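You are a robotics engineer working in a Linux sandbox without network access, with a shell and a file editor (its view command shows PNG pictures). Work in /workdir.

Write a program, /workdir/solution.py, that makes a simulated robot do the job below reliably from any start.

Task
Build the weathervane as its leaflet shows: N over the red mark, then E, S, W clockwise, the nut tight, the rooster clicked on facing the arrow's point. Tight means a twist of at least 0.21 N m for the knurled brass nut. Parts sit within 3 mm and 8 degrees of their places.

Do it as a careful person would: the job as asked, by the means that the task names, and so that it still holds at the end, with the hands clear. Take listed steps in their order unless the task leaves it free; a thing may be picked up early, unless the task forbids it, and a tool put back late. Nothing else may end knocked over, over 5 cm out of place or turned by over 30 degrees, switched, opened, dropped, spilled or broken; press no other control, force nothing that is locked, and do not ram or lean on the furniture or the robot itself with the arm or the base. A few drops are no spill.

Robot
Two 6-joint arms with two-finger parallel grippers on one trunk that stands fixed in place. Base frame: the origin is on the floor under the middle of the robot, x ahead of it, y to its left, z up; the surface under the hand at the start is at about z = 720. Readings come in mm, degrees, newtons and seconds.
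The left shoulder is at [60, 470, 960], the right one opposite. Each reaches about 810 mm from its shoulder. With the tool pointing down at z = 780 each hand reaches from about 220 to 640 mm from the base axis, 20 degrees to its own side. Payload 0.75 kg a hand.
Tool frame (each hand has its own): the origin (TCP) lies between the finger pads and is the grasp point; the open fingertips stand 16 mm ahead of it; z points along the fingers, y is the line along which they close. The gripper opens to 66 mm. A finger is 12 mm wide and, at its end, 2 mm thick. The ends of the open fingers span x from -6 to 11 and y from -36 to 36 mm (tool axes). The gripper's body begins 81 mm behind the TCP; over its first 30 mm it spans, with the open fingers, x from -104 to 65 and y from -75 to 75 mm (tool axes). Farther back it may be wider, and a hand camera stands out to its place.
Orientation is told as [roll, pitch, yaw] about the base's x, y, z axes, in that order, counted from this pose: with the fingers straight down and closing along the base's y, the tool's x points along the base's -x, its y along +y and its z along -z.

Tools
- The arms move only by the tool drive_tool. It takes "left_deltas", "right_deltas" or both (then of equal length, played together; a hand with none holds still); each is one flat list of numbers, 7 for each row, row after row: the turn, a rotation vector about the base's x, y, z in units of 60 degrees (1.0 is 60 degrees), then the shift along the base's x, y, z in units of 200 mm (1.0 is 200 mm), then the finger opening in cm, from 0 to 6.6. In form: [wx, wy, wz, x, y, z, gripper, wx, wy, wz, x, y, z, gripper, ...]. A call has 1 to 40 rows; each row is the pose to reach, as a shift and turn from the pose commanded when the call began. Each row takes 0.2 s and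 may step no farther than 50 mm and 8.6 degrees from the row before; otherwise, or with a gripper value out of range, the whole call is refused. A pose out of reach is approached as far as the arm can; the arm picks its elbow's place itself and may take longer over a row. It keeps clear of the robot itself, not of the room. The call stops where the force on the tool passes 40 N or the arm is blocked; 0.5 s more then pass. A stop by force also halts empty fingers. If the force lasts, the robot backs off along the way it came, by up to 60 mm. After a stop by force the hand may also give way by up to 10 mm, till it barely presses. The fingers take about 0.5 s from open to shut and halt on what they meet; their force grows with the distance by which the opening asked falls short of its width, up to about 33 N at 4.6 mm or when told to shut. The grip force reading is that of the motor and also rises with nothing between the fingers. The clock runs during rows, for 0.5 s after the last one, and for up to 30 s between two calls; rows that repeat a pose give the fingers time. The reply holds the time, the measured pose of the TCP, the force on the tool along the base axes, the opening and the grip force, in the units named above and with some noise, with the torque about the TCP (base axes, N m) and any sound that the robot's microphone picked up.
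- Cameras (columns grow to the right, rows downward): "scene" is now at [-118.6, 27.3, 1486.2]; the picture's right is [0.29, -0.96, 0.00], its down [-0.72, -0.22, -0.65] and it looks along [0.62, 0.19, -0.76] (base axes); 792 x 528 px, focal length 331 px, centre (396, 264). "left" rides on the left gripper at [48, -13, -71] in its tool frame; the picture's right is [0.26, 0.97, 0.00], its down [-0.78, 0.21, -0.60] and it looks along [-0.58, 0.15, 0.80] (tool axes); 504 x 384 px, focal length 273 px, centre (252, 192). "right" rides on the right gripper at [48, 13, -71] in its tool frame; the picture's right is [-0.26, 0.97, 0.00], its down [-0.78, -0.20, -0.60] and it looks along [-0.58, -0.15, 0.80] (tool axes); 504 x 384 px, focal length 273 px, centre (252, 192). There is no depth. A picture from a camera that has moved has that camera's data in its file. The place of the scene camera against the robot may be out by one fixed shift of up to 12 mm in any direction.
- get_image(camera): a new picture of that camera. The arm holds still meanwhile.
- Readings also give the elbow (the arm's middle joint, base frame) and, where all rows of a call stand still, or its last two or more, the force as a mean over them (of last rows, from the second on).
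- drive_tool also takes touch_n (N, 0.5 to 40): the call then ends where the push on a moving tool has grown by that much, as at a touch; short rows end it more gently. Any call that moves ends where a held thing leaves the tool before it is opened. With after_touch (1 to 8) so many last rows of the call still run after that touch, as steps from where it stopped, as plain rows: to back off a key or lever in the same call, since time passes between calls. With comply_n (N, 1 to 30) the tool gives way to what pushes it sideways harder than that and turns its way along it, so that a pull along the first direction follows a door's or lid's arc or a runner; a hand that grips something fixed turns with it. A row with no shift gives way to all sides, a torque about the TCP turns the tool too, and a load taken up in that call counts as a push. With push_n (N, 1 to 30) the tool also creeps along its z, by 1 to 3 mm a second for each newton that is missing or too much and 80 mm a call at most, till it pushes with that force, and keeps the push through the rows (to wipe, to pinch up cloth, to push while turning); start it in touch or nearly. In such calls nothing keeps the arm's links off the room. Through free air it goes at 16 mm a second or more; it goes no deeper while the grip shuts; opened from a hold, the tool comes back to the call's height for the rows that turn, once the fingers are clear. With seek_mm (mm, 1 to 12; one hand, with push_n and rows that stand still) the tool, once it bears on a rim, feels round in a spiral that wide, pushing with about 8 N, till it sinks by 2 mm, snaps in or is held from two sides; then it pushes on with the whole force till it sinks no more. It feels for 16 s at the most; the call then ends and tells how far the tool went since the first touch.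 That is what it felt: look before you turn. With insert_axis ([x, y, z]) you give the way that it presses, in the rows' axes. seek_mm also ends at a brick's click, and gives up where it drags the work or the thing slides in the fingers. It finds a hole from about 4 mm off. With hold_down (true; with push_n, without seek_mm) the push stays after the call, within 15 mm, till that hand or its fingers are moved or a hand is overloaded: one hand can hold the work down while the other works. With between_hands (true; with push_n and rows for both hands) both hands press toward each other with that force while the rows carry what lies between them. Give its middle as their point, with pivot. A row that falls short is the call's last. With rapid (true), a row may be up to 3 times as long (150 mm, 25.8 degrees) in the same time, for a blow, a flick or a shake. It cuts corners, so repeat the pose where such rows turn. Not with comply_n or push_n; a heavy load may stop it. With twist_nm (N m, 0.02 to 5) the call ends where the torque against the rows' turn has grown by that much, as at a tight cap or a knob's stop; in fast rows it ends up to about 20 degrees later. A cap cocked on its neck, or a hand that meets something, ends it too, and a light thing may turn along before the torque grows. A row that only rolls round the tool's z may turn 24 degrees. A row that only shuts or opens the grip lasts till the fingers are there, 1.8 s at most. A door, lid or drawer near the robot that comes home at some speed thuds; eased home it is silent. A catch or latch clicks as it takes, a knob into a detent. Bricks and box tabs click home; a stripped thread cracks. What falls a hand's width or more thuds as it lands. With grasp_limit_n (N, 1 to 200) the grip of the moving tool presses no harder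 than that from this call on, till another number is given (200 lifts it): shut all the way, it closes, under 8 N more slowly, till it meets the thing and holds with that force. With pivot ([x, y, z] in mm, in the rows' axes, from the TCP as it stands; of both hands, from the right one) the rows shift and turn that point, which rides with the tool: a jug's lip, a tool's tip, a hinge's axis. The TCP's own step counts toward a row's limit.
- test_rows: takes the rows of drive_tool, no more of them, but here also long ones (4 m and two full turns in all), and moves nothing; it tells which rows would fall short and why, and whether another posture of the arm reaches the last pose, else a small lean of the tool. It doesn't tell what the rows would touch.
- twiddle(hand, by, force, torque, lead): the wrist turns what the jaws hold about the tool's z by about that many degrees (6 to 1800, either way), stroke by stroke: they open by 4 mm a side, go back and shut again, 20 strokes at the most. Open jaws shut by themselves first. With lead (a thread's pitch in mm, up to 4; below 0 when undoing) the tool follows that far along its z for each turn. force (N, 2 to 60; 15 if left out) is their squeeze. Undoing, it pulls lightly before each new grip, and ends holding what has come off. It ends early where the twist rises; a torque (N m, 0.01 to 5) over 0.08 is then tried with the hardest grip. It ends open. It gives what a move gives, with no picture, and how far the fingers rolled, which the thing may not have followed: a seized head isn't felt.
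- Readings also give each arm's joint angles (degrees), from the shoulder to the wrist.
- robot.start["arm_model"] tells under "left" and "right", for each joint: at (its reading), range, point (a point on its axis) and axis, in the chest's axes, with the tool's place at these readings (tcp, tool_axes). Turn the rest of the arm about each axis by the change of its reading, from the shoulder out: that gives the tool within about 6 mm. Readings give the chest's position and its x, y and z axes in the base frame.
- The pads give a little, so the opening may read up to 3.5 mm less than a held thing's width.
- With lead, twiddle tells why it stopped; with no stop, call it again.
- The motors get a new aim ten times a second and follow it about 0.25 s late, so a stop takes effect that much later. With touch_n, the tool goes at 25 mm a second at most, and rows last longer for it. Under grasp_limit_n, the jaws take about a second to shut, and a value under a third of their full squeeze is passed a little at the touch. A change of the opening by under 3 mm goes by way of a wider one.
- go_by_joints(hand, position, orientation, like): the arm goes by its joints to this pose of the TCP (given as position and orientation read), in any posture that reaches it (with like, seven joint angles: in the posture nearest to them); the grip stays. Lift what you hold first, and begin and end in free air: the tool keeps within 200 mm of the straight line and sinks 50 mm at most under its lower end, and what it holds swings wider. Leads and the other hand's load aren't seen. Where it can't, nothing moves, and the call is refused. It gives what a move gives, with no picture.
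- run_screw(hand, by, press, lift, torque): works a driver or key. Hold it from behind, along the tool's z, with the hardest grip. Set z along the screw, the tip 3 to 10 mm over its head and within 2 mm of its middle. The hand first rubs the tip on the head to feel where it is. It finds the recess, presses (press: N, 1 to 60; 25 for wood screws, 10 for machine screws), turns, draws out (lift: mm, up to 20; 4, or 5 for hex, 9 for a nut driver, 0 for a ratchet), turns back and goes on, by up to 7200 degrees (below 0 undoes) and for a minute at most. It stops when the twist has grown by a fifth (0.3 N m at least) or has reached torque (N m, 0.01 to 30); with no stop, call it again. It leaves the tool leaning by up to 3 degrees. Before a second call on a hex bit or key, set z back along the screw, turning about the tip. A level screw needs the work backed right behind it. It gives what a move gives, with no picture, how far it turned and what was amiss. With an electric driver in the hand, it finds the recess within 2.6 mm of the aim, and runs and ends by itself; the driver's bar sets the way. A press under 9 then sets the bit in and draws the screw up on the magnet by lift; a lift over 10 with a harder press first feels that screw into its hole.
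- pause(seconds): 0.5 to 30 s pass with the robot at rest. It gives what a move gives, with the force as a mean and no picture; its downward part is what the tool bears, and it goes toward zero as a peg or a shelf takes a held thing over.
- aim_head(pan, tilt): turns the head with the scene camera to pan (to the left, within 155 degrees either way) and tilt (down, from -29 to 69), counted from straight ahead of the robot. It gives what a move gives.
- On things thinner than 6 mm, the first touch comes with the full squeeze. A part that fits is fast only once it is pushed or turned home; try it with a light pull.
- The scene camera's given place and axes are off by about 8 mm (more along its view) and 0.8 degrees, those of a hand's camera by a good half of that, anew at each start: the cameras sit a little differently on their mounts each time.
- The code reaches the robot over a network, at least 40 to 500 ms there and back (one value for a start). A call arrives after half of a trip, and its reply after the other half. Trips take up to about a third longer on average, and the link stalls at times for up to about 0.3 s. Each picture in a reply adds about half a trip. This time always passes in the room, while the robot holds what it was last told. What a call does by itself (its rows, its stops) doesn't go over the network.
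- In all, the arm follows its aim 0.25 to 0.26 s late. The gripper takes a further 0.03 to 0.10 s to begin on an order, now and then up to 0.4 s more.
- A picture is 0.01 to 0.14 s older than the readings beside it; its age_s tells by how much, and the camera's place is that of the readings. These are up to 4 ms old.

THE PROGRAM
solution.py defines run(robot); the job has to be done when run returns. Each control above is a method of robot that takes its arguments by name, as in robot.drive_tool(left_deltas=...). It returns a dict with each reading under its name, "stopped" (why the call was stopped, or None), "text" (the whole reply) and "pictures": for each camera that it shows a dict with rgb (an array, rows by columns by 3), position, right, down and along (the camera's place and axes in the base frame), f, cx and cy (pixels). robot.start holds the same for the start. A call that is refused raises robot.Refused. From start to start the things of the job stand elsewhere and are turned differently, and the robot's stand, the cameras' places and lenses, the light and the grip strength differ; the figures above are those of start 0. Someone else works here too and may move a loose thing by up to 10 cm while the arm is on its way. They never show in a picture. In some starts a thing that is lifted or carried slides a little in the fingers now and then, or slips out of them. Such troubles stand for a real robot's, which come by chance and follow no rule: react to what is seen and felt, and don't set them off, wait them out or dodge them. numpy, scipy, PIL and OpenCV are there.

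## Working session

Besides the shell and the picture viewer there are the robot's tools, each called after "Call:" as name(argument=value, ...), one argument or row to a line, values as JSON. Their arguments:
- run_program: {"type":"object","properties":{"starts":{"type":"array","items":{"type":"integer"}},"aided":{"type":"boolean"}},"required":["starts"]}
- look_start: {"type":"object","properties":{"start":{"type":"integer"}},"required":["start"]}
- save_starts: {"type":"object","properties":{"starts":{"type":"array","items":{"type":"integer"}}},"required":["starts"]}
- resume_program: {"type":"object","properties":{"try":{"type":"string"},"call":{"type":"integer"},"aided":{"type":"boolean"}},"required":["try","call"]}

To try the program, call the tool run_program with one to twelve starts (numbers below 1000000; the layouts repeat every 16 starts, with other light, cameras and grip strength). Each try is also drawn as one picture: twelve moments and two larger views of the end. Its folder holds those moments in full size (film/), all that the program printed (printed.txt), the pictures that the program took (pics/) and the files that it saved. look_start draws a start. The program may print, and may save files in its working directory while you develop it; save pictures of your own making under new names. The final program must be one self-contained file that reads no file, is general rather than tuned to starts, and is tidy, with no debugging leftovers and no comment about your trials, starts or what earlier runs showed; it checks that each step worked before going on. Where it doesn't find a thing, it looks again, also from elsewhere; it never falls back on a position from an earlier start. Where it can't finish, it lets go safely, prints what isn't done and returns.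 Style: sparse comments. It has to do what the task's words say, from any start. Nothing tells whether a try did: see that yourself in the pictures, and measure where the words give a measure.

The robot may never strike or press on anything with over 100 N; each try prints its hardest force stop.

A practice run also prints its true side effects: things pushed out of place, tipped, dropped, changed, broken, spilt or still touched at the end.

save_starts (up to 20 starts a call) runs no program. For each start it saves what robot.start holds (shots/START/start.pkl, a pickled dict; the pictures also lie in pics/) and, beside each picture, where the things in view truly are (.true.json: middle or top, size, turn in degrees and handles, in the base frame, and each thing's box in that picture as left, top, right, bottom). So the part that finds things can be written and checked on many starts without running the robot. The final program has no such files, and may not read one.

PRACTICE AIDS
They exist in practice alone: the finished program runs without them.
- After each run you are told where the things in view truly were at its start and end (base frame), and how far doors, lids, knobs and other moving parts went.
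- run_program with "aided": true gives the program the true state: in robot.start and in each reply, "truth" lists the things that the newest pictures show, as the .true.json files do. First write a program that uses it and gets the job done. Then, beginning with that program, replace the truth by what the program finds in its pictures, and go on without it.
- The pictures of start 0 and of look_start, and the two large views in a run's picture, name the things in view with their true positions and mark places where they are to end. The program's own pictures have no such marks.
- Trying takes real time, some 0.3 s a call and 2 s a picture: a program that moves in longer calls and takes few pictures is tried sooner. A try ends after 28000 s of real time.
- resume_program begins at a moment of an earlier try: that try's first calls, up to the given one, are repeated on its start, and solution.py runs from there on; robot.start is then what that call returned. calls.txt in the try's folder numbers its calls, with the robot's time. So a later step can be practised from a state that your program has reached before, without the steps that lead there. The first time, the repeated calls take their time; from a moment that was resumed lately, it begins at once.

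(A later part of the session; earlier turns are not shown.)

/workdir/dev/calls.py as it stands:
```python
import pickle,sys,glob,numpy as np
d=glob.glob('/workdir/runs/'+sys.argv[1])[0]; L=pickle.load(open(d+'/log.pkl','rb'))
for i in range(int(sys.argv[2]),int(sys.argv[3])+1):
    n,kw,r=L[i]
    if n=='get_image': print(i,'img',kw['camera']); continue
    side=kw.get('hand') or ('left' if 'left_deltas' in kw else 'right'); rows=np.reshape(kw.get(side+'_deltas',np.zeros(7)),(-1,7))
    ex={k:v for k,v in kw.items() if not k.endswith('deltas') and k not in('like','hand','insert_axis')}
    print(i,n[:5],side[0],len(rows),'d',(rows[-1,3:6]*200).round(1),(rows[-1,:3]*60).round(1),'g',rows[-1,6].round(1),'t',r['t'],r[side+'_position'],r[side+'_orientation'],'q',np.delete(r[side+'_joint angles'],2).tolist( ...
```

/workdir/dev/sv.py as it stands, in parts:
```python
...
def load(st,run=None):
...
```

```bash
cd /workdir; cut -c1-200 runs/019_start2/trace.txt | sed -n '127,138p;161,226p' | grep -v "lifted\|cands"; sed -n 195p runs/019_start2/trace.txt
```

```text
[470 1349s 2750r] took N L15 w5 x0(-0.5) open 3.8 L.N:74 L.E:- L.S:- L.W:68 err [-1.   0.1  0.5]
[474 1357s 2770r]   see (66.7 -2.4 36.5 y179.7 l0.2) L.cro:22 L.N:67 (66.9 -2.5 36.3 y-179.9 l0.4) T(-13 62 36 y-82 l2)
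[477 1364s 2787r]   see (66.2 -2.9 34.6 y-179.8 l0.6) R.cro:41 R.N:61 L.cro:21 L.N:66 (66.0 -2.7 33.3 y179.9 l0.3) T(-11 62 33 y-82 l2)
[479 1364s 2792r]   see (66.0 -2.7 33.3 y179.9 l0.3) R.cro:57 R.N:62 L.cro:59 L.N:66 (62.7 10.5 33.2 y-171.0 l0.5) T(-11 62 33 y-82 l2)
[484 1372s 2807r]   see (65.4 0.0 25.8 y180.0 l0.1) R.cro:56 R.N:59 L.cro:57 L.N:64 (65.2 0.1 25.3 y179.5 l0.2) T(-1 65 26 y-91 l2)
[487 1386s 2843r] !! drive_tool ['the left tool went since the first touch: [-3.8, 3.1, -12.3]', 'stopped in row 2 (left hand): it sank and bears again, or is held from two sides; the commanded pose i
[488 1387s 2845r]   pressed (4,) {'seek_mm': 3} moved [ -4.    3.3 -11.9]
[489 1388s 2849r]  thread True [-0.5  1.7 -1.1  0.1 -0.2  0.2] [-8.9, 14.9, -0.3] T(-0 65 4 y-89 l1)
[494 1393s 2862r]   see (66.2 -1.0 3.1 y-179.8 l0.2) R.cro:58 R.N:60 L.cro:51 L.N:74 (65.9 0.1 2.1 y-178.9 l1.3) T(1 66 4 y-90 l0)
[494 1393s 2862r] mounted N [ 0.2 -1.9  1.7] T(0 -67 138 y90 l0)
[494 1393s 2862r] == step 10 cpu 404
[582 1584s 3152r] took E R35 w24 x0(6.0) open 22.9 R.E:60 R.arr:- err [-1.1 -0.5 -1.6]
[586 1592s 3165r]   see (3.4 -49.9 238.5 y91.1 l15.4) R.cro:- R.E:75 (3.5 -49.8 237.7 y90.6 l15.8) T(39 8 238 y-178 l16)
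[589 1598s 3174r]   see (2.5 -50.4 230.5 y90.6 l15.2) L.cro:57 L.E:- R.cro:- R.E:78 (2.6 -50.4 231.1 y90.9 l15.7) T(40 6 231 y-178 l16)
[594 1603s 3183r]   see (4.9 -55.4 181.2 y90.9 l12.8) L.cro:56 L.E:- R.cro:- R.E:75 (4.5 -55.7 181.3 y90.9 l13.3) T(47 8 181 y-178 l13)
[601 1638s 3230r]   pressed (4,) {'seek_mm': 3} moved [  1.5  -1.  -76.1]
[601 1638s 3230r]  thread False [20.7 -3.7 19.9 10.   0.5 -0.7] [4.1, 11.0, 0.5] T(43 6 24 y-180 l9)
[604 1639s 3237r]   see (4.4 -44.7 30.4 y89.2 l9.8) L.cro:56 L.E:77 R.cro:46 R.E:69 (3.3 -43.6 31.9 y90.1 l8.9) T(42 7 31 y-180 l9)
[610 1649s 3254r]   see (-0.2 -64.8 15.7 y89.9 l0.7) L.cro:53 L.E:73 R.cro:46 R.E:60 (-0.5 -65.0 16.6 y89.4 l1.1) T(65 -1 16 y179 l2)
[616 1661s 3269r]  thread True [-1.4  1.3 -0.1  0.4  0.   0. ] [-9.0, -27.5, -1.5] T(66 -1 4 y-180 l3)
[621 1666s 3278r]   see (-1.2 -67.1 4.2 y90.0 l0.3) L.cro:54 L.E:71 R.cro:47 R.E:61 (0.3 -66.2 4.7 y90.1 l1.3) T(66 1 4 y-180 l0)
[621 1666s 3278r] mounted E [0.3 0.7 1.3] T(-66 1 138 y-1 l0)
[621 1666s 3278r] == step 13 cpu 423
[629 1692s 3298r] took arrow L25 w18 x0(-0.2) open 17.3 L.arr:68 err [-1.3 -0.3 -0.2]
[633 1701s 3314r]   see (-0.5 -0.1 223.8 y-0.0 l0.0) L.bas:15 L.arr:74 L.rod:15 (-1.3 -0.2 224.1 y0.0 l0.3) T(2 4 222 y9 l1)
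[636 1707s 3323r]   see (-2.4 -0.0 224.8 y-0.0 l0.3) R.bas:11 R.arr:88 R.rod:22 L.bas:49 L.arr:74 L.rod:17 (-3.2 0.1 224.6 y-0.0 l0.3) T(0 4 223 y9 l1)
[642 1716s 3335r]   see (0.2 0.5 206.9 y0.2 l0.9) R.bas:11 R.arr:87 R.rod:24 L.bas:23 L.arr:74 L.rod:21 (0.3 0.7 206.5 y0.2 l1.0) T(4 5 204 y9 l1)
[644 1716s 3340r]   see (0.3 0.7 206.5 y0.2 l1.0) R.bas:62 R.arr:86 R.rod:60 L.bas:85 L.arr:73 L.rod:76 (4.5 4.9 206.0 y9.9 l1.0) T(4 5 204 y9 l1)
[650 1726s 3354r]   see (-0.1 0.4 219.8 y-0.1 l0.5) R.bas:62 R.arr:86 R.rod:55 L.bas:73 L.arr:71 L.rod:73 (-0.1 0.4 219.4 y-0.1 l0.7) T(0 0 217 y-1 l1)
[654 1735s 3364r]  thread True [ 1.3  0.3  0.3 -0.1 -0.7 -0.1] [-2.8, 4.3, 12.5] T(0 0 188 y-1 l1)
[659 1740s 3372r]   see (1.2 0.4 188.6 y-0.0 l0.6) R.bas:65 R.arr:82 R.rod:- L.bas:83 L.arr:64 L.rod:- (-0.2 0.1 188.6 y0.2 l4.5) T(0 0 188 y-1 l4)
[659 1740s 3372r] mounted arrow [0.2 0.6 4.6] T(0 0 188 y-1 l4)
[659 1740s 3372r] == step 14 cpu 432
[665 1757s 3388r] took rooster L0 w6 x0(-0.6) open 5.6 L.roo:67 err [ 0.1 -0.2  0.2]
[669 1766s 3404r]   see (-4.1 -1.4 56.7 y-0.2 l0.3) L.arr:73 L.roo:66 (-4.4 -2.5 55.5 y0.0 l0.4) T(4 0 56 y0 l4)
[672 1774s 3418r]   see (-4.7 -1.9 54.2 y0.1 l0.3) R.arr:81 R.roo:67 L.arr:73 L.roo:66 (-4.6 -2.1 54.5 y0.2 l0.5) T(3 1 55 y0 l5)
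[677 1781s 3428r]   see (-2.3 -0.5 41.8 y-0.0 l0.1) R.arr:81 R.roo:70 L.arr:71 L.roo:67 (-2.2 -0.7 41.6 y0.0 l0.3) T(4 1 42 y0 l4)
[680 1788s 3436r] !! drive_tool ['heard: snap']
[680 1788s 3436r]  thread True [ 1.5  0.4  0.9  0.2 -0.5  0.1] [15.6, -12.8, 4.6] T(4 1 23 y0 l4)
[685 1792s 3444r]   see (-0.6 -0.3 23.8 y0.1 l0.5) R.arr:82 R.roo:74 L.arr:70 L.roo:63 (-0.4 -0.6 23.3 y-0.1 l0.5) T(4 1 24 y0 l4)
[685 1792s 3444r] mounted rooster [1.3 0.4 0.5] T(4 1 212 y-1 l4)
[685 1792s 3444r] == step 15 cpu 438
[695 1823s 3475r] review [('cupola', array([1.1, 0.9, 0.9]), 'T(1 -1 20 y-1 l0)'), ('roof', array([ 0.5, -0.4,  1.1]), 'T(0 0 72 y-1 l0)'), ('large ball', array([0.7, 0.3, 2.4]), 'T(0 0 106 y-26 l0)')
[695 1823s 3475r] == step 16 cpu 447
[695 1823s 3475r] TROUBLE None L.nut:60 L.nut:59 R.nut:70 R.nut:49 nut:51/396 L.sma:- L.sma:83 R.sma:75 R.sma:70 sma:46/190 L.cro:43 L.cro:44 R.cro:42 R.cro:40 cro:53/2479 [None, None]
[697 1833s 3483r]  base (363.0 125.9 729.0 y-39.9 l0.2) (354.7 114.1 729.0 y-54.7 l0.2) base true [372.0, 119.0, 831.0] yaw -39.0 tilt 0 z [729.0, 934.0]
[724 1916s 3563r]  stock R.bas:- R.bas:- R.bas:- R.bas:- L.bas:55 L.bas:- L.bas:42 L.bas:72 L.bas:74 R.bas:- R.bas:- R.bas:- R.bas:76 R.bas:- arr:68/1945 roo:35/120 ['N', 'E', 'S', 'W']
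[724 1916s 3569r]   read N:22 N:25 N:21 N:23 N:13 N:11 N:14 N:14 E:19 E:24 E:26 E:27 E:10 E:11 E:14 E:13 S:23 S:23 S:24 S:26 S:12 S:12 S:14 S:13 W:23 W:23 W:17 W:17 W:12 W:12 W:14 W:14
[730 1930s 3592r]   read N:14 N:17 N:19 N:17 N:10 N:11 N:14 N:12 E:17 E:16 E:18 E:19 E:9 E:10 E:10 E:9 S:15 S:15 S:18 S:18 S:10 S:9 S:10 S:9 W:12 W:12 W:12 W:12 W:8 W:8 W:7 W:7
[730 1930s 3592r]  letters [('N', False), ('E', False), ('S', False), ('W', False)]
[748 2100s 4127r]  found N R.N:- L.N:- R.N:14 R.N:64 R.N:71 R.N:59 L.N:- L.N:- R.N:55 R.N:- R.N:65 R.N:- R.N:54 R.N:54 err [ 120. -251. -175.] yaw -88 lean 109/0
[748 2100s 4143r]  found E R.E:- L.E:73 R.E:- R.E:- R.E:- R.E:- L.E:- L.E:- R.E:- R.E:- R.E:- R.E:- R.E:- R.E:- err [-1.  0.  0.] yaw 1 lean 0/0
[748 2100s 4157r]  found S R.S:- L.S:- R.S:- R.S:- R.S:- R.S:- L.S:- L.S:- R.S:- R.S:- R.S:- R.S:- R.S:- R.S:- err [-0.  0. -0.] yaw 1 lean 0/0
[748 2100s 4166r]  found W R.W:- L.W:68 R.W:- R.W:- R.W:- R.W:- L.W:- L.W:- R.W:- R.W:- R.W:- R.W:- R.W:- R.W:- err [0. 2. 1.] yaw 1 lean 0/0
[755 2147s 4215r] took S L15 w5 x0(-0.1) open 4.3 L.S:81 L.E:- L.W:- err [-0.6  2.2  0.5]
[759 2151s 4225r]   see (-64.4 0.4 35.6 y179.7 l0.1) L.cro:67 L.S:61 (-60.6 -0.6 35.2 y179.1 l0.2) T(-2 -60 35 y-91 l3)
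[762 2158s 4236r]   see (-61.0 -0.9 36.0 y179.2 l0.1) R.cro:42 R.S:54 L.cro:69 L.S:61 (-60.8 -0.7 36.1 y178.9 l0.5) T(-1 -61 36 y-91 l3)
[767 2164s 4246r]   see (-66.6 0.1 26.3 y179.9 l0.2) R.cro:48 R.S:52 L.cro:65 L.S:61 (-66.2 0.0 26.0 y179.8 l0.4) T(-2 -67 26 y-90 l2)
[770 2171s 4256r]  thread True [-0.8 -0.7  0.4 -0.2  0.   0.1] [8.4, -2.7, 12.1] T(-1 -65 4 y-90 l2)
[775 2176s 4269r]   see (-65.3 0.8 4.5 y-179.7 l0.4) R.cro:49 R.S:46 L.cro:68 L.S:80 (-66.8 3.8 1.7 y-179.7 l3.1) T(-0 -65 4 y-90 l0)
[695 1823s 3475r] review [('cupola', array([1.1, 0.9, 0.9]), 'T(1 -1 20 y-1 l0)'), ('roof', array([ 0.5, -0.4,  1.1]), 'T(0 0 72 y-1 l0)'), ('large ball', array([0.7, 0.3, 2.4]), 'T(0 0 106 y-26 l0)'), ('cross', array([ 3. , -0. ,  2.1]), 'T(0 0 134 y179 l0)'), ('small ball', array([1.2, 0.7, 0.7]), 'T(1 1 150 y85 l0)'), ('nut', array([0.4, 0.8, 1.9]), 'T(0 0 170 y49 l0)'), ('arrow', array([0.4, 1.1, 3.7]), 'T(0 0 188 y-1 l4)'), ('rooster', array([1.5, 0.7, 0.4]), 'T(4 1 212 y-1 l4)')] ["the N isn't in its slot", "the E isn't in its slot", "the S isn't in its slot", "the W isn't in its slot"]
```

```bash
cd /workdir; cut -c1-170 runs/019_start2/trace.txt | sed -n '112,125p'; echo; for s in 1 4 5 7; do grep "wring\|stroke" runs/019_start$s/trace.txt | awk '/wring/{printf "%s ", $NF} /True/{print $0}' | cut -c1-260; grep " stroke" runs/019_start$s/trace.txt | head -1 | cut -c 90-200; done; cut -c1-200 runs/019_start3/trace.txt | grep -v "cands\|found\|read\|MOVED" | sed -n '3,32p'
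```

```text
[436 1278s 2649r]  stroke 272 [-47.5  25.   81.5  -3.   73.9 136.2] 25.2 [0.19, 0.26, 0.1] False T(0 0 170 y104 l0) base true [370.0, 120.0, 832.0] yaw -39.0 tilt 0 z [72
[445 1301s 2676r] !! drive_tool ['stopped in row 8 (left hand): the torque grew by the amount asked; the commanded pose is now the measured one']
[447 1304s 2680r]    wring -82.4 -83.4 [-0.36, -0.06, 0.35]
[448 1305s 2683r]    wring -79.9 -81.2 [0.3, 0.33, 0.31]
[449 1307s 2685r]    wring -77.4 -78.4 [-0.36, -0.09, 0.34]
[450 1308s 2688r]    wring -74.9 -75.9 [0.43, 0.33, 0.31]
[451 1310s 2692r]    wring -72.4 -73.6 [-0.42, -0.13, 0.32]
[452 1312s 2695r]    wring -69.9 -71.0 [0.26, 0.22, 0.24]
[453 1313s 2698r]    wring -67.4 -68.3 [0.25, 0.18, 0.23]
[454 1315s 2701r]    wring -64.9 -65.5 [-0.38, -0.23, 0.27]
[455 1316s 2706r]    wring -62.4 -63.7 [0.16, 0.02, 0.34]
[456 1318s 2710r]    wring -59.9 -61.4 [0.01, -0.12, 0.4]
[456 1318s 2710r]  stroke 75 [-47.7  24.8  82.5  -3.6  72.7 -61.4] 25.8 [0.01, -0.12, 0.4] True T(0 0 170 y50 l0) base true [371.0, 120.0, 831.0] yaw -39.0 tilt 0 z [729.
[461 1322s 2721r]   see (-0.4 -0.1 169.5 y-4.0 l3.3) R.bas:20 R.nut:64 R.rod:68 L.bas:25 L.nut:75 L.rod:61 (-1.3 -0.9 169.1 y-7.7 l2.0) T(0 0 170 y49 l0)

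0.3] 0.33] 0.34] 0.34] 0.36] 0.45] [548 1439s 3116r]  stroke 294 [-50.9  43.4  50.3  -1.7  88.2 153.8] 25.2 [-0.46, -0.2, 0.45] True T(0 0 170 y137 l0) base true [401.0, 50.0, 831.0] yaw -91.0 tilt 0 z [729.0, 934.0]
5] False T(0 0 175 y-119 l0) base true [400.0, 51.0, 831.0] yaw -90.0 tilt 0 z [729.0, 934.0]
0.32] 0.32] 0.43] [409 1174s 2897r]  stroke 284 [-37.3  30.8  72.1  -0.3  76.4 140.4] 25.0 [0.21, 0.18, 0.43] True T(0 0 170 y-154 l0) base true [457.0, 166.0, 831.0] yaw -46.0 tilt 0 z [729.0, 934.0]
] False T(0 0 175 y-49 l0) base true [458.0, 167.0, 831.0] yaw -45.0 tilt 0 z [729.0, 934.0]
0.26] 0.32] 0.34] 0.34] 0.41] [403 1027s 2425r]  stroke 28 [ -56.    45.2   45.9   -0.6   90.7 -117. ] 25.1 [-0.27, -0.31, 0.41] True T(0 0 170 y-17 l0) base true [362.0, 10.0, 831.0] yaw -76.0 tilt 0 z [729.0, 934.0]
05] False T(0 0 175 y91 l0) base true [360.0, 12.0, 832.0] yaw -76.0 tilt 0 z [729.0, 934.0]
0.3] 0.41] [415 1205s 2602r]  stroke 54 [-58.9  39.8  56.3  -0.8  84.  -83.3] 24.9 [-0.23, 0.08, 0.41] True T(0 0 170 y-152 l0) base true [338.0, 11.0, 831.0] yaw -115.0 tilt 0 z [729.0, 934.0]
 False T(0 0 175 y-31 l0) base true [339.0, 9.0, 832.0] yaw -105.0 tilt 0 z [729.0, 934.0]
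[58 260s 875r]  letters [('N', 'err [-1.  0.  1.] yaw -0 lean 0/0'), ('E', 'err [-2. -0.  1.] yaw 0 lean 1/0'), ('S', 'err [-2. -0.  1.] yaw -1 lean 1/0'), ('W', 'err [-2. -0.  1.] yaw -0 lean 1/0')]
[58 260s 875r] == step 1 cpu 201
[67 310s 1036r] took cupola L0 w56 x0(-0.6) open 55.3 L.cup:87 L.lar:- L.N:- L.W:- err [-0.1  0.4 -0.7]
[69 312s 1041r]  lifted L.cup:82 in hand [-0.4  0.  -0.8 -0.   0.5  0.2] 55.3
[71 320s 1053r]   see (-125.3 99.4 41.1 y88.9 l0.2) L.boa:83 L.cup:83 (-125.4 99.2 41.0 y88.8 l0.2) T(-125 100 40 y88 l0)
[77 329s 1069r]  set down L.cup:93 L.roo:- (527.4 184.7 730.1 y-0.4 l0.2) cupola true [519.0, 185.0, 755.0] yaw 0.0 tilt 0 z [729.0, 781.0]
[84 347s 1090r] took large ball R15 w36 x0(-0.4) open 33.4 R.lar:87 R.cro:- err [ 0.5  0.6 -0.8]
[86 349s 1095r]  lifted R.lar:89 in hand [ 0.7  0.7  1.   0.  -0.7 -0.4] 33.4
[88 356s 1108r]   see (200.4 100.1 41.7 y148.4 l0.2) R.boa:60 R.lar:88 (199.2 96.9 41.6 y149.7 l0.9) T(201 96 42 y58 l1)
[95 366s 1126r]  set down R.lar:82 R.sma:- R.nut:60 R.E:- R.roo:- (530.7 -139.2 729.5 y60.2 l0.9) large ball true [524.0, -140.0, 743.0] yaw -37.0 tilt 0 z [729.0, 758.0]
[105 390s 1157r] took base L50 w8 x0(2.8) open 7.7 L.bas:78 L.cup:- L.sma:- err [ 0.6 -0.1 -0. ]
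[112 402s 1193r] shoved L.bas:80 (346.9 75.8 729.1 y-86.2 l0.2) goal (349.5 75.5 729.1 y-87.8 l0.2) base true [340.0, 76.0, 831.0] yaw -86.0 tilt 0 z [729.0, 934.0]
[112 402s 1193r] == step 2 cpu 250
[114 415s 1227r] RAISE the roof isn't where it was L.cup:89 L.roo:7
[114 415s 1227r] TROUBLE None L.cup:89 L.roo:7 [None, None]
[116 421s 1242r]  base (346.9 75.8 729.1 y-86.2 l0.2) (346.9 75.8 729.1 y-86.2 l0.2) base true [340.0, 76.0, 831.0] yaw -86.0 tilt 0 z [729.0, 934.0]
[142 489s 1351r]  stock L.bas:- R.bas:- R.bas:- R.bas:- R.bas:- L.bas:67 L.bas:- L.bas:- L.bas:- L.bas:- R.bas:- R.bas:- R.bas:- R.bas:77 cup:80/1435 roo:27/1882 lar:22/538 cro:26/4446 sma:18/771 nut:
[157 588s 1588r]  letters [('N', False), ('E', False), ('S', False), ('W', False)]
[187 787s 2467r] RAISE the fingers didn't get the cupola L.cup:91 L.roo:85
[187 787s 2467r] TROUBLE None L.cup:91 L.roo:85 [None, None]
[189 792s 2474r]  base (347.0 75.3 729.3 y-86.0 l0.2) (347.0 75.3 729.3 y-86.0 l0.2) base true [340.0, 75.0, 831.0] yaw -86.0 tilt 0 z [729.0, 934.0]
[224 846s 2546r]  stock L.bas:- L.bas:- L.bas:- L.bas:- R.bas:65 R.bas:- R.bas:- L.bas:71 L.bas:69 L.bas:70 L.bas:71 L.bas:71 R.bas:- R.bas:- cup:57/1305 roo:43/236 lar:59/368 cro:69/5956 sma:77/1820 
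[228 860s 2558r] RAISE the fingers didn't get the cupola L.cup:77 L.roo:-
[228 860s 2558r] TROUBLE None L.cup:77 L.roo:- [None, None]
[231 862s 2563r]  base (346.1 76.2 729.4 y-86.4 l0.1) (346.1 76.2 729.4 y-86.4 l0.1) base true [340.0, 75.0, 831.0] yaw -86.0 tilt 0 z [729.0, 934.0]
[265 908s 2635r]  stock L.bas:- L.bas:- L.bas:- R.bas:- R.bas:- R.bas:- L.bas:71 L.bas:71 L.bas:71 L.bas:70 L.bas:70 R.bas:66 R.bas:- R.bas:- cup:70/1352 roo:46/271 lar:64/455 cro:69/4910 sma:79/2039 
[268 918s 2644r] RAISE the fingers didn't get the cupola L.cup:77 L.roo:-
[268 918s 2644r] TROUBLE None L.cup:77 L.roo:- [None, None]
[271 920s 2651r]  base (346.5 76.0 729.4 y-86.4 l0.1) (346.5 76.0 729.4 y-86.4 l0.1) base true [340.0, 75.0, 831.0] yaw -86.0 tilt 0 z [729.0, 934.0]
[305 969s 2724r]  stock L.bas:- L.bas:- L.bas:- R.bas:- R.bas:- R.bas:- L.bas:70 L.bas:69 L.bas:71 L.bas:71 L.bas:72 R.bas:67 R.bas:- R.bas:- cup:63/1024 roo:45/277 lar:66/480 cro:69/3968 sma:78/2025 
```

```bash
cd /workdir; for s in 2 7; do grep " stroke" runs/019_start$s/trace.txt | sed 's/ z \[.*//; s/base true//' | cut -c1-170; done; python3 dev/calls.py 019_start7 405 416 | cut -c1-230
```

```text
[362 1048s 2333r]  stroke 272 [-47.   25.8  80.5  -3.1  74.  136.2] 25.2 [0.05, 0.08, 0.09] False T(0 0 175 y-176 l0)  [376.0, 120.0, 831.0] yaw -30.0 tilt 0
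[373 1083s 2383r]  stroke 272 [-47.4  24.7  81.3  -2.9  73.9 135.8] 25.2 [0.14, 0.32, 0.09] False T(0 0 174 y-82 l0)  [371.0, 120.0, 831.0] yaw -34.0 tilt 0
[383 1113s 2419r]  stroke 272 [-47.4  25.2  81.3  -2.9  73.6 136. ] 25.1 [0.15, 0.23, 0.07] False T(0 0 174 y9 l0)  [371.0, 120.0, 831.0] yaw -34.0 tilt 0
[394 1145s 2458r]  stroke 272 [-47.4  25.   81.1  -3.   74.5 136. ] 25.2 [0.09, 0.16, 0.1] False T(1 1 173 y103 l0)  [370.0, 121.0, 831.0] yaw -39.0 tilt 0
[405 1180s 2505r]  stroke 272 [-47.4  25.7  81.1  -2.7  74.1 135.9] 25.1 [0.4, 0.15, 0.05] False T(0 0 172 y-166 l0)  [371.0, 121.0, 831.0] yaw -39.0 tilt 0
[414 1207s 2540r]  stroke 272 [-47.5  25.5  80.8  -2.6  74.6 135.2] 24.6 [-0.08, -0.2, 0.05] False T(0 0 172 y-76 l0)  [370.0, 121.0, 832.0] yaw -39.0 tilt 0
[425 1241s 2593r]  stroke 272 [-47.4  25.9  81.1  -2.7  73.6 135.5] 25.0 [0.26, -0.04, 0.08] False T(0 0 171 y15 l0)  [371.0, 120.0, 831.0] yaw -39.0 tilt 0
[436 1278s 2649r]  stroke 272 [-47.5  25.   81.5  -3.   73.9 136.2] 25.2 [0.19, 0.26, 0.1] False T(0 0 170 y104 l0)  [370.0, 120.0, 832.0] yaw -39.0 tilt 0
[456 1318s 2710r]  stroke 75 [-47.7  24.8  82.5  -3.6  72.7 -61.4] 25.8 [0.01, -0.12, 0.4] True T(0 0 170 y50 l0)  [371.0, 120.0, 831.0] yaw -39.0 tilt 0
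[336 976s 2283r]  stroke 273 [-58.4  41.2  53.4  -1.   86.  135. ] 25.2 [0.08, 0.0, 0.06] False T(0 0 175 y-31 l0)  [339.0, 9.0, 832.0] yaw -105.0 tilt 0
[347 1007s 2324r]  stroke 273 [-58.7  40.6  54.2  -0.9  85.7 135.5] 24.8 [-0.47, -0.29, 0.06] False T(-1 -0 175 y65 l0)  [337.0, 8.0, 832.0] yaw -106.0 tilt 0
[358 1038s 2366r]  stroke 273 [-58.7  41.   54.9  -0.8  84.8 135.3] 24.7 [-0.38, -0.27, 0.07] False T(0 0 174 y157 l0)  [337.0, 8.0, 831.0] yaw -106.0 tilt 0
[369 1069s 2411r]  stroke 273 [-58.8  40.2  54.9  -1.1  85.3 135.6] 24.7 [-0.19, -0.25, 0.07] False T(-0 1 173 y-112 l0)  [334.0, 8.0, 832.0] yaw -108.0 tilt 0
[376 1097s 2459r]  stroke 273 [-59.   39.9  56.3  -1.2  83.7 134.6] 24.8 [-0.49, -0.1, 0.07] False T(0 0 172 y-20 l0)  [334.0, 7.0, 831.0] yaw -108.0 tilt 0
[385 1125s 2494r]  stroke 273 [-59.   40.   56.2  -1.2  83.9 135.6] 24.9 [-0.36, -0.06, 0.08] False T(0 0 171 y70 l0)  [334.0, 7.0, 831.0] yaw -109.0 tilt 0
[395 1154s 2532r]  stroke 273 [-59.1  40.3  55.8  -0.9  84.  135.7] 24.9 [0.37, 0.11, 0.04] False T(0 0 171 y160 l0)  [334.0, 7.0, 831.0] yaw -109.0 tilt 0
[403 1179s 2567r]  stroke 273 [-58.6  40.1  55.9  -1.   84.4 135.4] 24.9 [0.36, 0.1, 0.04] False T(0 0 170 y-104 l0)  [338.0, 10.0, 832.0] yaw -115.0 tilt 0
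[415 1205s 2602r]  stroke 54 [-58.9  39.8  56.3  -0.8  84.  -83.3] 24.9 [-0.23, 0.08, 0.41] True T(0 0 170 y-152 l0)  [338.0, 11.0, 831.0] yaw -115.0 tilt 0
405 drive l 2 d [0. 0. 0.] [0. 0. 0.] g 4.2 t 1181.3 [336.1, 11.1, 919.7] [0.6, -1.0, 166.1] q [58.5, 40.0, 56.2, 1.1, 84.1, -135.6] F [1.9, -5.2, 1.1] 42.1  
406 drive l 40 d [-0.   0.1 -0.3] [ -0.3  -2.7 -84.3] g 4.2 t 1190.1 [336.4, 11.6, 919.8] [1.0, 0.4, 81.5] q [58.5, 39.9, 56.3, 1.0, 84.1, 139.9] F [9.6, -16.1, 3.6] 42.1  
407 drive l 1 d [0. 0. 0.] [0. 0. 0.] g 4.2 t 1191.0 [336.3, 11.7, 919.7] [1.0, 0.4, 81.6] q [58.5, 39.9, 56.3, 1.0, 84.1, 139.9] F [9.6, -14.4, 3.5] 42.1  
408 drive l 5 d [ 2.2 -4.9  2.3] [-1.1 -1.2 -2.6] g 4.2 t 1192.7 [338.3, 8.9, 919.7] [0.3, 1.1, 79.6] q [58.5, 39.9, 56.3, 0.9, 83.1, 138.0] F [0.5, 0.5, -2.3] 42.1  
409 drive l 5 d [ 0.  -0.3  0.1] [-0.  -0.1 -0.6] g 4.2 t 1194.3 [339.0, 7.4, 920.2] [-0.1, 1.4, 78.8] q [58.6, 39.9, 56.3, 0.9, 82.7, 137.3] F [0.3, 1.0, -1.8] 42.1  
410 drive l 5 d [-0.9  1.5 -0. ] [0.4 0.2 0.1] g 4.2 t 1196.0 [338.6, 8.6, 920.3] [0.1, 1.1, 78.8] q [58.6, 39.8, 56.3, 0.9, 83.1, 137.3] F [-5.2, 8.4, -4.4] 42.1  
411 drive l 2 d [0. 0. 0.] [0. 0. 0.] g 0.0 t 1197.3 [336.3, 8.6, 920.7] [0.2, 0.8, 78.8] q [58.8, 39.9, 56.2, 0.8, 83.5, 137.4] F [-3.4, 7.0, 0.0] 24.9  
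412 drive l 40 d [-1.5 -0.2  8.4] [-2.   4.1 86.7] g 0.0 t 1201.1 [334.6, 9.9, 920.8] [-0.1, 0.6, 29.3] q [58.9, 39.8, 56.4, 0.7, 83.8, 88.2] F [3.0, -5.2, 3.3] 24.9 {'twist_nm': 0.2} ['stopped in row 8 (left hand): the torque gre
413 go_by l 1 d [0. 0. 0.] [0. 0. 0.] g 0.0 t 1202.0 [334.5, 10.0, 920.9] [0.0, 0.6, 29.5] q [58.9, 39.7, 56.4, 0.7, 83.9, 88.3] F [-6.6, 10.7, -2.8] 24.9 {'position': [335.78966042360764, 8.0687879777023, 937.3684864886318], 'ori
414 drive l 4 d [ 0.1 -0.3 -3.6] [ 0.5  0.1 -4. ] g 0.0 t 1203.5 [334.5, 10.0, 920.9] [0.0, 0.8, 26.7] q [58.9, 39.8, 56.4, 0.8, 83.9, 85.5] F [-10.5, 15.7, -0.6] 24.9  
415 drive l 4 d [ 0. -0.  0.] [ 0.  -0.1 -2.5] g 0.0 t 1205.0 [334.6, 10.0, 920.9] [0.0, 0.8, 24.5] q [58.9, 39.8, 56.3, 0.8, 83.9, 83.2] F [-3.8, 5.5, -0.5] 24.9  
416 drive l 2 d [-0.1  0.5  3.7] [-0.4  0.1  1.7] g 0.0 t 1206.1 [334.5, 10.1, 921.0] [0.1, 0.8, 24.3] q [58.9, 39.9, 56.2, 0.8, 84.1, 83.0] F [-14.0, 23.9, -6.2] 24.9  
```

```bash
cd /workdir; python3 - <<'EOF'
import pickle,numpy as np
for st in (0,1,2,4,5,7):
    L=pickle.load(open('runs/019_start%d/log.pkl'%st,'rb'))
    i0=[i for i,(n,kw,r) in enumerate(L) if 'twist_nm' in kw and r['stopped']][0]
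    out=[]
    for i in range(i0-1,i0+16):
        n,kw,r=L[i]
        if n=='get_image': break
        T={t['name']:t for t in r['truth']}; nut=T['knurled brass nut']; b=T['weathervane base']
        out.append('%d/%d/%d/%.2f'%(r['left_orientation'][2],(nut['yaw']-b['yaw'])%360,b['yaw'],r['left_moment'][2]))
    print(st,L[i0][2]['left_grip_force'],' '.join(out))
print(nut)
EOF
```

```text
0 33.6 72/111/-149/0.02 42/82/-149/-0.26 42/82/-149/0.04 39/79/-149/0.23 36/77/-149/0.33 34/75/-149/0.25 32/73/-149/0.36 29/71/-149/0.32 27/69/-149/0.46 27/69/-149/0.03 27/69/-149/0.08 27/69/-149/-0.08
1 27.1 89/61/-90/0.04 170/148/-90/-0.06 170/148/-90/-0.01 167/147/-91/0.30 165/145/-91/0.33 162/142/-91/0.34 160/141/-91/0.34 157/138/-91/0.36 155/137/-91/0.45 155/137/-91/-0.08 155/137/-91/-0.01 155/137/-91/0.01
2 21.2 90/106/-39/0.04 39/58/-39/-0.14 39/58/-39/0.00 36/57/-39/0.35 34/55/-39/0.31 31/55/-39/0.34 29/54/-39/0.31 26/54/-39/0.32 24/53/-39/0.24 21/53/-39/0.23 18/52/-39/0.27 17/52/-39/0.34 14/50/-39/0.40 14/49/-39/0.00 14/49/-39/-0.06 14/49/-39/-0.02
4 33.0 106/130/-46/-0.01 -170/212/-46/-0.28 -170/212/-46/0.01 -173/210/-46/0.32 -175/208/-46/0.32 -177/206/-46/0.43 -177/206/-46/-0.01 -177/206/-46/0.05 -177/206/-46/0.00
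5 33.2 88/358/-76/0.01 73/353/-76/-0.27 73/353/-76/0.02 70/351/-76/0.26 68/348/-76/0.32 65/347/-76/0.34 63/345/-76/0.34 61/343/-76/0.41 60/343/-76/0.04 60/343/-76/-0.02 60/343/-76/0.01
7 32.9 78/257/-115/0.01 29/211/-115/-0.21 29/211/-115/0.02 26/210/-115/0.30 24/208/-115/0.41 24/208/-115/0.04 24/208/-115/0.00 24/208/-115/0.01
{'name': 'knurled brass nut', 'centre': [338.0, 11.0, 906.0], 'size': [28.0, 28.0, 14.0], 'yaw': 93.0, 'tilt': 0, 'foot_top_z': [899.0, 913.0]}
```

```bash
cd /workdir; python3 dev/calls.py 019_start3 105 111 | cut -c1-200; echo; grep -B7 -A3 RAISE runs/019_start4/trace.txt | cut -c1-200; echo; grep -B4 -A8 RAISE runs/019_start5/trace.txt | cut -c1-200
```

```text
105 drive l 2 d [0. 0. 0.] [0. 0. 0.] g 0.0 t 389.6 [488.1, 61.9, 783.0] [3.5, -51.1, -0.9] q [56.9, 51.0, 79.3, -71.2, 45.7, 109.1] F [0.8, -1.1, 2.0] 7.7  
106 drive l 19 d [-149.9   11.8   19.4] [-1.8 -0.5 -0.1] g 0.0 t 394.0 [345.0, 82.7, 783.2] [3.5, -51.2, 0.5] q [72.0, 40.8, 102.3, -72.7, 52.7, 129.8] F [12.9, -12.9, -19.3] 7.9  
107 drive l 7 d [ -4.1  -6.6 -10.5] [ 1.1  0.3 -1.9] g 0.0 t 396.1 [344.5, 82.8, 783.2] [3.6, -51.1, 0.2] q [72.1, 40.8, 102.4, -72.7, 52.6, 129.7] F [5.4, 11.1, -5.5] 7.9  
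108 drive l 7 d [-3.9 -4.  -4.5] [ 0.5  0.2 -1.1] g 0.0 t 398.1 [338.3, 76.6, 783.0] [3.6, -51.0, -1.0] q [73.0, 40.8, 102.2, -72.7, 52.4, 129.3] F [1.8, 13.6, 1.1] 7.9  
109 drive l 2 d [ 7.2 11.7 -1.1] [-0.6  0.3  3. ] g 0.0 t 399.2 [338.5, 76.6, 783.1] [3.2, -51.0, -0.5] q [73.0, 40.8, 102.2, -72.7, 52.4, 129.7] F [0.8, -2.9, -2.1] 7.9  
110 drive l 2 d [0. 0. 0.] [0. 0. 0.] g 2.1 t 400.8 [338.6, 76.7, 783.3] [3.2, -51.1, -0.4] q [73.0, 40.8, 102.2, -72.7, 52.5, 129.7] F [-1.2, 4.7, 1.1] 20.8  
111 drive l 5 d [-35.2  -1.6  35.5] [-0.7 -0.2  0.3] g 2.1 t 402.5 [304.8, 74.7, 812.4] [3.1, -51.2, -0.2] q [77.6, 35.8, 104.6, -68.2, 56.1, 128.1] F [3.7, -10.9, -8.7] 20.8  

[262 795s 2344r]  lifted L.nut:82 in hand [ 0.3  0.2 -1.1 -1.2  1.8  0.2] 25.2
[264 800s 2355r]   see (-1.0 1.5 224.8 y-0.1 l0.2) L.bas:56 L.nut:78 L.rod:63 (-0.3 1.7 223.6 y0.4 l2.4) T(-1 1 227 y-127 l3)
[267 807s 2368r]   see (0.0 2.1 223.5 y0.4 l2.3) R.bas:57 R.nut:65 R.rod:62 L.bas:54 L.nut:72 L.rod:62 (-0.8 1.3 225.7 y-0.1 l2.3) T(-1 1 227 y-128 l3)
[270 810s 2374r]   see (-0.5 -0.0 214.4 y-0.0 l0.3) R.bas:58 R.nut:65 R.rod:66 L.bas:52 L.nut:74 L.rod:- (0.9 0.1 212.2 y-1.0 l1.7) T(1 -1 215 y-127 l4)
[274 814s 2383r]   see (0.1 0.2 214.8 y-0.0 l0.3) R.bas:57 R.nut:70 R.rod:62 L.bas:58 L.nut:72 L.rod:- (0.3 -0.1 214.0 y0.3 l0.9) T(0 -1 218 y-127 l5)
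[280 825s 2399r]  thread True [ 0.8  0.8 -0.6  0.2 -0.3 -0.3] [2.6, -1.0, 5.5] T(0 0 179 y-127 l5)
[285 829s 2409r]   see (0.3 0.9 174.5 y-0.3 l0.4) R.bas:59 R.nut:53 R.rod:65 L.bas:54 L.nut:86 L.rod:45 (2.0 0.5 172.1 y0.2 l8.1) T(0 0 176 y-127 l0)
[285 829s 2409r] RAISE the nut doesn't sit right 
[285 829s 2409r] TROUBLE None  [None, None]
[288 839s 2422r]  base (465.9 167.1 728.9 y-44.8 l0.1) (451.4 163.3 728.9 y-53.0 l0.1) base true [458.0, 167.0, 831.0] yaw -45.0 tilt 0 z [729.0, 934.0]
[314 905s 2489r]  stock R.bas:- R.bas:- R.bas:- R.bas:46 L.bas:- L.bas:- L.bas:- L.bas:40 L.bas:59 R.bas:60 R.bas:- R.bas:- R.bas:62 R.bas:57 N:50/663 E:46/485 S:48/953 W:43/438 arr:64/1944 roo:57/282
--
[405 1169s 2880r] !! drive_tool ['stopped in row 40 (left hand): the torque grew by the amount asked; the commanded pose is now the measured one']
[407 1171s 2887r]    wring 136.8 135.8 [0.39, 0.2, 0.32]
[408 1172s 2892r]    wring 139.3 138.1 [0.22, 0.09, 0.32]
[409 1174s 2897r]    wring 141.8 140.4 [0.21, 0.18, 0.43]
[409 1174s 2897r]  stroke 284 [-37.3  30.8  72.1  -0.3  76.4 140.4] 25.0 [0.21, 0.18, 0.43] True T(0 0 170 y-154 l0) base true [457.0, 166.0, 831.0] yaw -46.0 tilt 0 z [729.0, 934.0]
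[414 1178s 2908r]   see (-2.9 -0.4 169.0 y-10.7 l5.6) R.bas:52 R.nut:28 R.rod:79 L.bas:63 L.nut:76 L.rod:51 (-1.2 -1.0 169.4 y-27.3 l3.4) T(0 0 170 y-154 l0)
[414 1178s 2908r] == step 9 cpu 613
[425 1205s 2935r] RAISE the fingers didn't get the N L.N:65 L.E:- L.S:52 L.W:67 L.arr:- L.roo:-
[425 1205s 2935r] TROUBLE None L.N:65 L.E:- L.S:52 L.W:67 L.arr:- L.roo:- [None, None]
[427 1210s 2944r]  base (466.3 166.0 729.1 y-45.2 l0.1) (452.1 153.5 729.1 y-53.1 l0.1) base true [457.0, 166.0, 831.0] yaw -46.0 tilt 0 z [729.0, 934.0]
[453 1274s 3025r]  stock R.bas:69 R.bas:- R.bas:- R.bas:- R.bas:51 L.bas:- L.bas:- L.bas:- L.bas:59 L.bas:68 R.bas:- R.bas:- R.bas:63 R.bas:49 N:54/793 E:46/334 S:51/685 W:38/394 arr:62/1655 roo:54/23

[542 1300s 2870r] !! drive_tool ['the right tool went since the first touch: [2.2, -1.2, -17.1]', 'stopped in row 2 (right hand): it sank and bears again, or is held from two sides; the commanded pose
[543 1301s 2872r]   pressed (4,) {'seek_mm': 3} moved [  2.2  -1.6 -16.9]
[544 1303s 2875r]  thread True [1.1 2.  0.5 0.2 0.1 0. ] [-15.6, -19.2, -1.1] T(0 1 188 y0 l3)
[549 1307s 2887r]   see (0.9 2.2 191.3 y0.1 l0.3) L.bas:77 L.arr:86 L.rod:- R.bas:21 R.arr:65 R.rod:- (-1.3 3.0 188.3 y0.1 l3.4) T(0 1 188 y0 l4)
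[549 1307s 2887r] RAISE the arrow doesn't sit right 
[549 1307s 2887r] TROUBLE None  [None, None]
[553 1320s 2903r]  base (361.6 12.3 729.2 y-76.2 l0.3) (361.6 12.3 729.2 y-76.2 l0.3) base true [363.0, 11.0, 831.0] yaw -76.0 tilt 0 z [729.0, 934.0]
[580 1388s 2997r]  stock R.bas:- R.bas:- R.bas:- R.bas:- L.bas:- L.bas:- L.bas:- L.bas:- L.bas:- R.bas:77 R.bas:- R.bas:- R.bas:- R.bas:- N:59/351 E:64/1040 S:44/621 W:58/1241 roo:59/2519 ['arrow']
[580 1388s 3021r]   cands arrow  12 [(69, 4, -52, 196, 1), (46, -95, -140, 0, 3), (45, -140, -140, 0, 0)]
[584 1416s 3076r]   cands arrow  14 [(66, 4, -52, 196, 1), (49, -134, -139, 3, 2), (49, -135, -140, 4, 1)]
[584 1416s 3077r]  found arrow L.arr:- L.arr:- L.arr:- L.arr:- L.arr:- R.arr:88 R.arr:- R.arr:- R.arr:- R.arr:59 R.arr:- L.arr:- L.arr:60 L.arr:66 err [-1. -2.  0.] yaw 0 lean 4/4
[584 1416s 3077r] mounted arrow [1.1 0.2 3.5] T(0 1 188 y0 l4)
[584 1416s 3077r] == step 14 cpu 432
```

```bash
cd /workdir; python3 dev/calls.py 019_start4 417 424 | cut -c1-190; echo;  python3 dev/calls.py 019_start1 75 82 | cut -c1-190; echo; grep -v "cands\|  read" runs/019_start6/trace.txt | cut -c1-220 | sed 's/ [LR]\.[A-Za-z]*:-//g' | sed -n '1,32p'
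```

```text
417 img left
418 drive l 6 d [ -0.3   4.  -35.7] [0.5 0.4 0.4] g 1.8 t 1194.0 [323.8, -20.7, 788.7] [0.1, -0.2, -88.0] q [61.7, 52.9, 57.6, 0.0, 69.3, -26.4] F [0.5, -1.9, 5.0] 18.4  
419 drive l 5 d [  0.9   0.6 -15. ] [ 0.2 -0.1 -0. ] g 1.8 t 1195.7 [324.9, -20.3, 774.0] [0.1, -0.3, -87.9] q [61.6, 54.3, 57.8, 0.0, 67.6, -26.4] F [1.5, -1.7, 5.3] 18.4  
420 drive l 5 d [-1.9  0.1 -0.6] [ 0.2  0.1 -0.2] g 1.8 t 1197.4 [323.6, -17.5, 770.2] [-0.3, 0.5, -87.9] q [61.6, 54.6, 57.9, 0.0, 68.0, -26.4] F [-4.3, 11.4, 3.8] 18.4  
421 drive l 5 d [-0.6 -1.5 -1.1] [-0.2 -0.2 -0.1] g 1.8 t 1199.1 [322.7, -19.4, 769.8] [0.1, 0.2, -87.9] q [61.8, 54.7, 57.9, -0.2, 67.6, -26.1] F [-1.5, 3.8, 4.0] 18.4  
422 drive l 5 d [ 1.8  1.  -0.2] [ 0.  -0.1 -0.1] g 1.8 t 1200.8 [322.7, -19.4, 769.5] [0.1, 0.2, -87.9] q [61.8, 54.7, 57.9, -0.2, 67.6, -26.1] F [-1.9, 4.2, 3.6] 18.4  
423 drive l 5 d [ 1.   0.5 -0.1] [ 0. -0.  0.] g 1.8 t 1202.5 [323.1, -19.2, 769.2] [0.1, 0.2, -87.9] q [61.8, 54.7, 58.0, -0.2, 67.5, -26.1] F [0.1, -0.2, 4.5] 18.4  
424 drive l 2 d [0. 0. 0.] [0. 0. 0.] g 1.8 t 1203.6 [323.2, -19.0, 769.0] [0.1, 0.2, -87.9] q [61.8, 54.7, 58.0, -0.2, 67.5, -26.1] F [-0.6, -0.5, 3.3] 18.4  

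75 img left
76 drive l 5 d [  4.1   3.6 -30.2] [ 0.2 -0.5  0.1] g 3.7 t 352.2 [365.4, 176.2, 768.3] [0.2, -2.4, -89.0] q [43.1, 31.8, 104.1, 2.4, 42.3, -47.7] F [0.4, -2.2, 5.8] 37.0  
77 drive l 4 d [ -2.   -2.6 -13.3] [-0.1 -0.1  0.1] g 3.7 t 353.7 [365.7, 176.2, 754.4] [0.6, -2.7, -89.0] q [43.1, 33.6, 104.5, 2.4, 39.7, -47.7] F [4.5, -2.6, 5.6] 37.0  
78 drive l 5 d [-0.7 -0.6 -0.3] [-0.1  0.   0.1] g 3.7 t 355.3 [365.0, 176.1, 753.9] [0.5, -2.7, -89.1] q [43.2, 33.6, 104.5, 2.4, 39.7, -47.7] F [1.3, 0.0, 4.3] 37.0  
79 drive l 5 d [-0.1 -0.2 -0.2] [-0.1  0.   0.2] g 3.7 t 356.9 [364.7, 176.4, 753.1] [0.4, -2.6, -89.1] q [43.2, 33.7, 104.6, 2.4, 39.7, -47.7] F [-0.4, 1.9, 5.3] 37.0  
80 drive l 5 d [ 0.  -0.3 -0.3] [-0.1 -0.   0.2] g 3.7 t 358.6 [364.6, 175.7, 752.2] [0.7, -2.8, -88.6] q [43.3, 33.7, 104.8, 2.4, 39.1, -47.2] F [3.6, -2.1, 4.9] 37.0  
81 drive l 5 d [ 0.1  1.8 -0.4] [ 0.3  0.1 -0.4] g 3.7 t 360.2 [364.2, 176.4, 751.9] [0.6, -2.7, -89.0] q [43.3, 33.7, 104.8, 2.4, 39.2, -47.6] F [-1.9, 1.2, 3.2] 37.0  
82 drive l 2 d [0. 0. 0.] [0. 0. 0.] g 3.7 t 361.4 [364.0, 176.6, 751.7] [0.5, -2.7, -89.0] q [43.3, 33.8, 104.8, 2.4, 39.2, -47.6] F [-0.5, 0.7, 3.5] 37.0  

[33 91s 173r]  board 12 err [ 0.  0. -1.] yaw -0 lean 0/0 (484.0 131.4 729.0 y-88.0 l0.1) base true [488.0, 133.0, 832.0] yaw -88.0 tilt 0 z [729.0, 934.0]
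[43 123s 237r]  found block L.blo:77 L.blo:86 L.blo:87 L.blo:79 L.blo:87 R.blo:80 R.blo:82 -
[43 123s 237r]  stock  ['cupola', 'roof', 'large ball', 'small ball', 'nut', 'cross', 'N', 'E', 'S', 'W', 'arrow', 'rooster']
[48 165s 387r]  found cross L.cro:70 L.cro:72 R.cro:72 R.cro:71 L.cro:60 L.cro:69 L.cro:75 L.cro:69 err [-0.  1. -0.] yaw -0 lean 0/0
[48 165s 421r]  found cupola L.cup:97 L.cup:89 R.cup:76 R.cup:78 R.cup:77 err [1. 1. 0.] yaw -0 lean 1/0
[52 200s 508r]  found roof R.roo:73 R.roo:69 R.roo:68 L.roo:82 L.roo:83 L.roo:81 L.roo:78 err [ 2.  1. -1.] yaw -0 lean 6/7
[52 200s 588r]  found rooster L.roo:67 R.roo:73 R.roo:56 err [-0.  0.  0.] yaw 0 lean 0/0
[57 244s 882r]  found arrow R.arr:73 R.arr:74 R.arr:78 R.arr:80 err [-0. -1.  0.] yaw -0 lean 0/0
[62 287s 950r]  found large ball R.lar:82 R.lar:79 L.lar:80 L.lar:79 err [-1.  1.  0.] yaw 0 lean 1/0
[62 287s 965r]  found small ball R.sma:80 L.sma:86 L.sma:83 L.sma:82 err [0. 0. 0.] yaw 0 lean 1/0
[76 402s 1314r]  found nut L.nut:69 L.nut:68 err [ 98. 250.   2.] yaw 0 lean 14/53
[83 446s 1369r]  letters [('N', 'err [-1.  0. -1.] yaw -0 lean 0/0'), ('E', 'err [-0.  1. -1.] yaw -0 lean 1/0'), ('S', 'err [-0.  0. -1.] yaw -0 lean 0/0'), ('W', 'err [-1.  0. -0.] yaw -0 lean 0/0')]
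[83 446s 1369r] == step 1 cpu 327
[89 491s 2028r] took base L50 w8 x0(1.9) open 7.7 L.bas:73 err [-0.2 -0.1  0.7]
[90 493s 2035r] MOVED small ball true [350.0, 177.0, 739.0] yaw -117.0 tilt 0 z [729.0, 749.0] from [378.0, 180.0, 739.0]
[90 493s 2035r] MOVED nut true [270.0, -72.0, 733.0] yaw -88.0 tilt 90 z [715.0, 751.0] from [279.0, -72.0, 732.0]
[96 501s 2052r] shoved L.bas:69 (421.6 127.4 728.5 y-87.8 l0.3) goal (420.6 128.4 728.6 y-88.0 l0.2) base true [419.0, 129.0, 831.0] yaw -88.0 tilt 0 z [729.0, 934.0]
[96 501s 2052r] == step 2 cpu 723
[102 520s 2073r] took cupola L50 w56 x0(1.2) open 55.3 L.cup:76 err [-0.4  0.6  0. ]
[104 522s 2077r]  lifted L.cup:82 in hand [ 0.1 -0.8  0.6 -1.1  0.1  0.2] 55.3
[106 530s 2087r]   see (-0.2 -0.9 222.3 y179.8 l0.4) L.bas:75 L.cup:85 L.rod:75 (1.7 -0.9 221.2 y179.7 l0.8) T(2 1 219 y90 l1)
[109 535s 2097r]   see (1.4 -1.7 220.2 y179.8 l1.0) R.bas:74 R.cup:86 R.rod:82 L.bas:68 L.cup:84 L.rod:69 (2.2 -1.8 219.7 y179.5 l1.2) T(2 -0 218 y90 l2)
[112 537s 2102r]   see (-0.0 0.1 216.8 y-179.7 l0.2) R.bas:76 R.cup:85 R.rod:82 L.bas:74 L.cup:84 L.rod:72 (0.3 0.0 216.4 y-179.8 l0.2) T(0 1 214 y90 l1)
[123 563s 2138r] !! drive_tool ['the left tool went since the first touch: [-2.3, 1.9, -26.8]', 'stopped in row 2 (left hand): it sank and bears again, or is held from two sides; the commanded pose is now th']
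[124 564s 2140r]   pressed (4,) {'seek_mm': 3} moved [ -2.5   2.  -26.9]
[126 570s 2152r]  thread True [-0.3 -0.9  1.3 -0.6  0.1  0. ] [-14.5, 14.7, 19.6] T(1 -0 20 y90 l0)
[131 574s 2160r]   see (0.5 0.7 21.4 y-179.9 l0.6) R.bas:72 R.cup:89 R.rod:78 L.bas:72 L.cup:87 L.rod:73 (0.7 0.4 20.4 y-179.9 l0.5) T(1 -0 20 y91 l0)
[131 574s 2160r] mounted cupola [0.8 0.4 0.5] T(1 -0 20 y91 l0)
[131 574s 2160r] == step 3 cpu 731
[140 598s 2186r] took roof L35 w22 x0(0.2) open 21.1 L.roo:76 err [-1.  -0.5 -0.6]
[142 600s 2191r]  lifted L.roo:77 in hand [-0.5  0.3 -0.8  0.5 -0.5 -0.2] 21.1
[144 609s 2203r]   see (-1.0 -0.0 222.4 y-0.1 l0.4) L.roo:74 (-1.6 -0.6 222.1 y-0.4 l0.1) T(-2 0 221 y1 l0)
```

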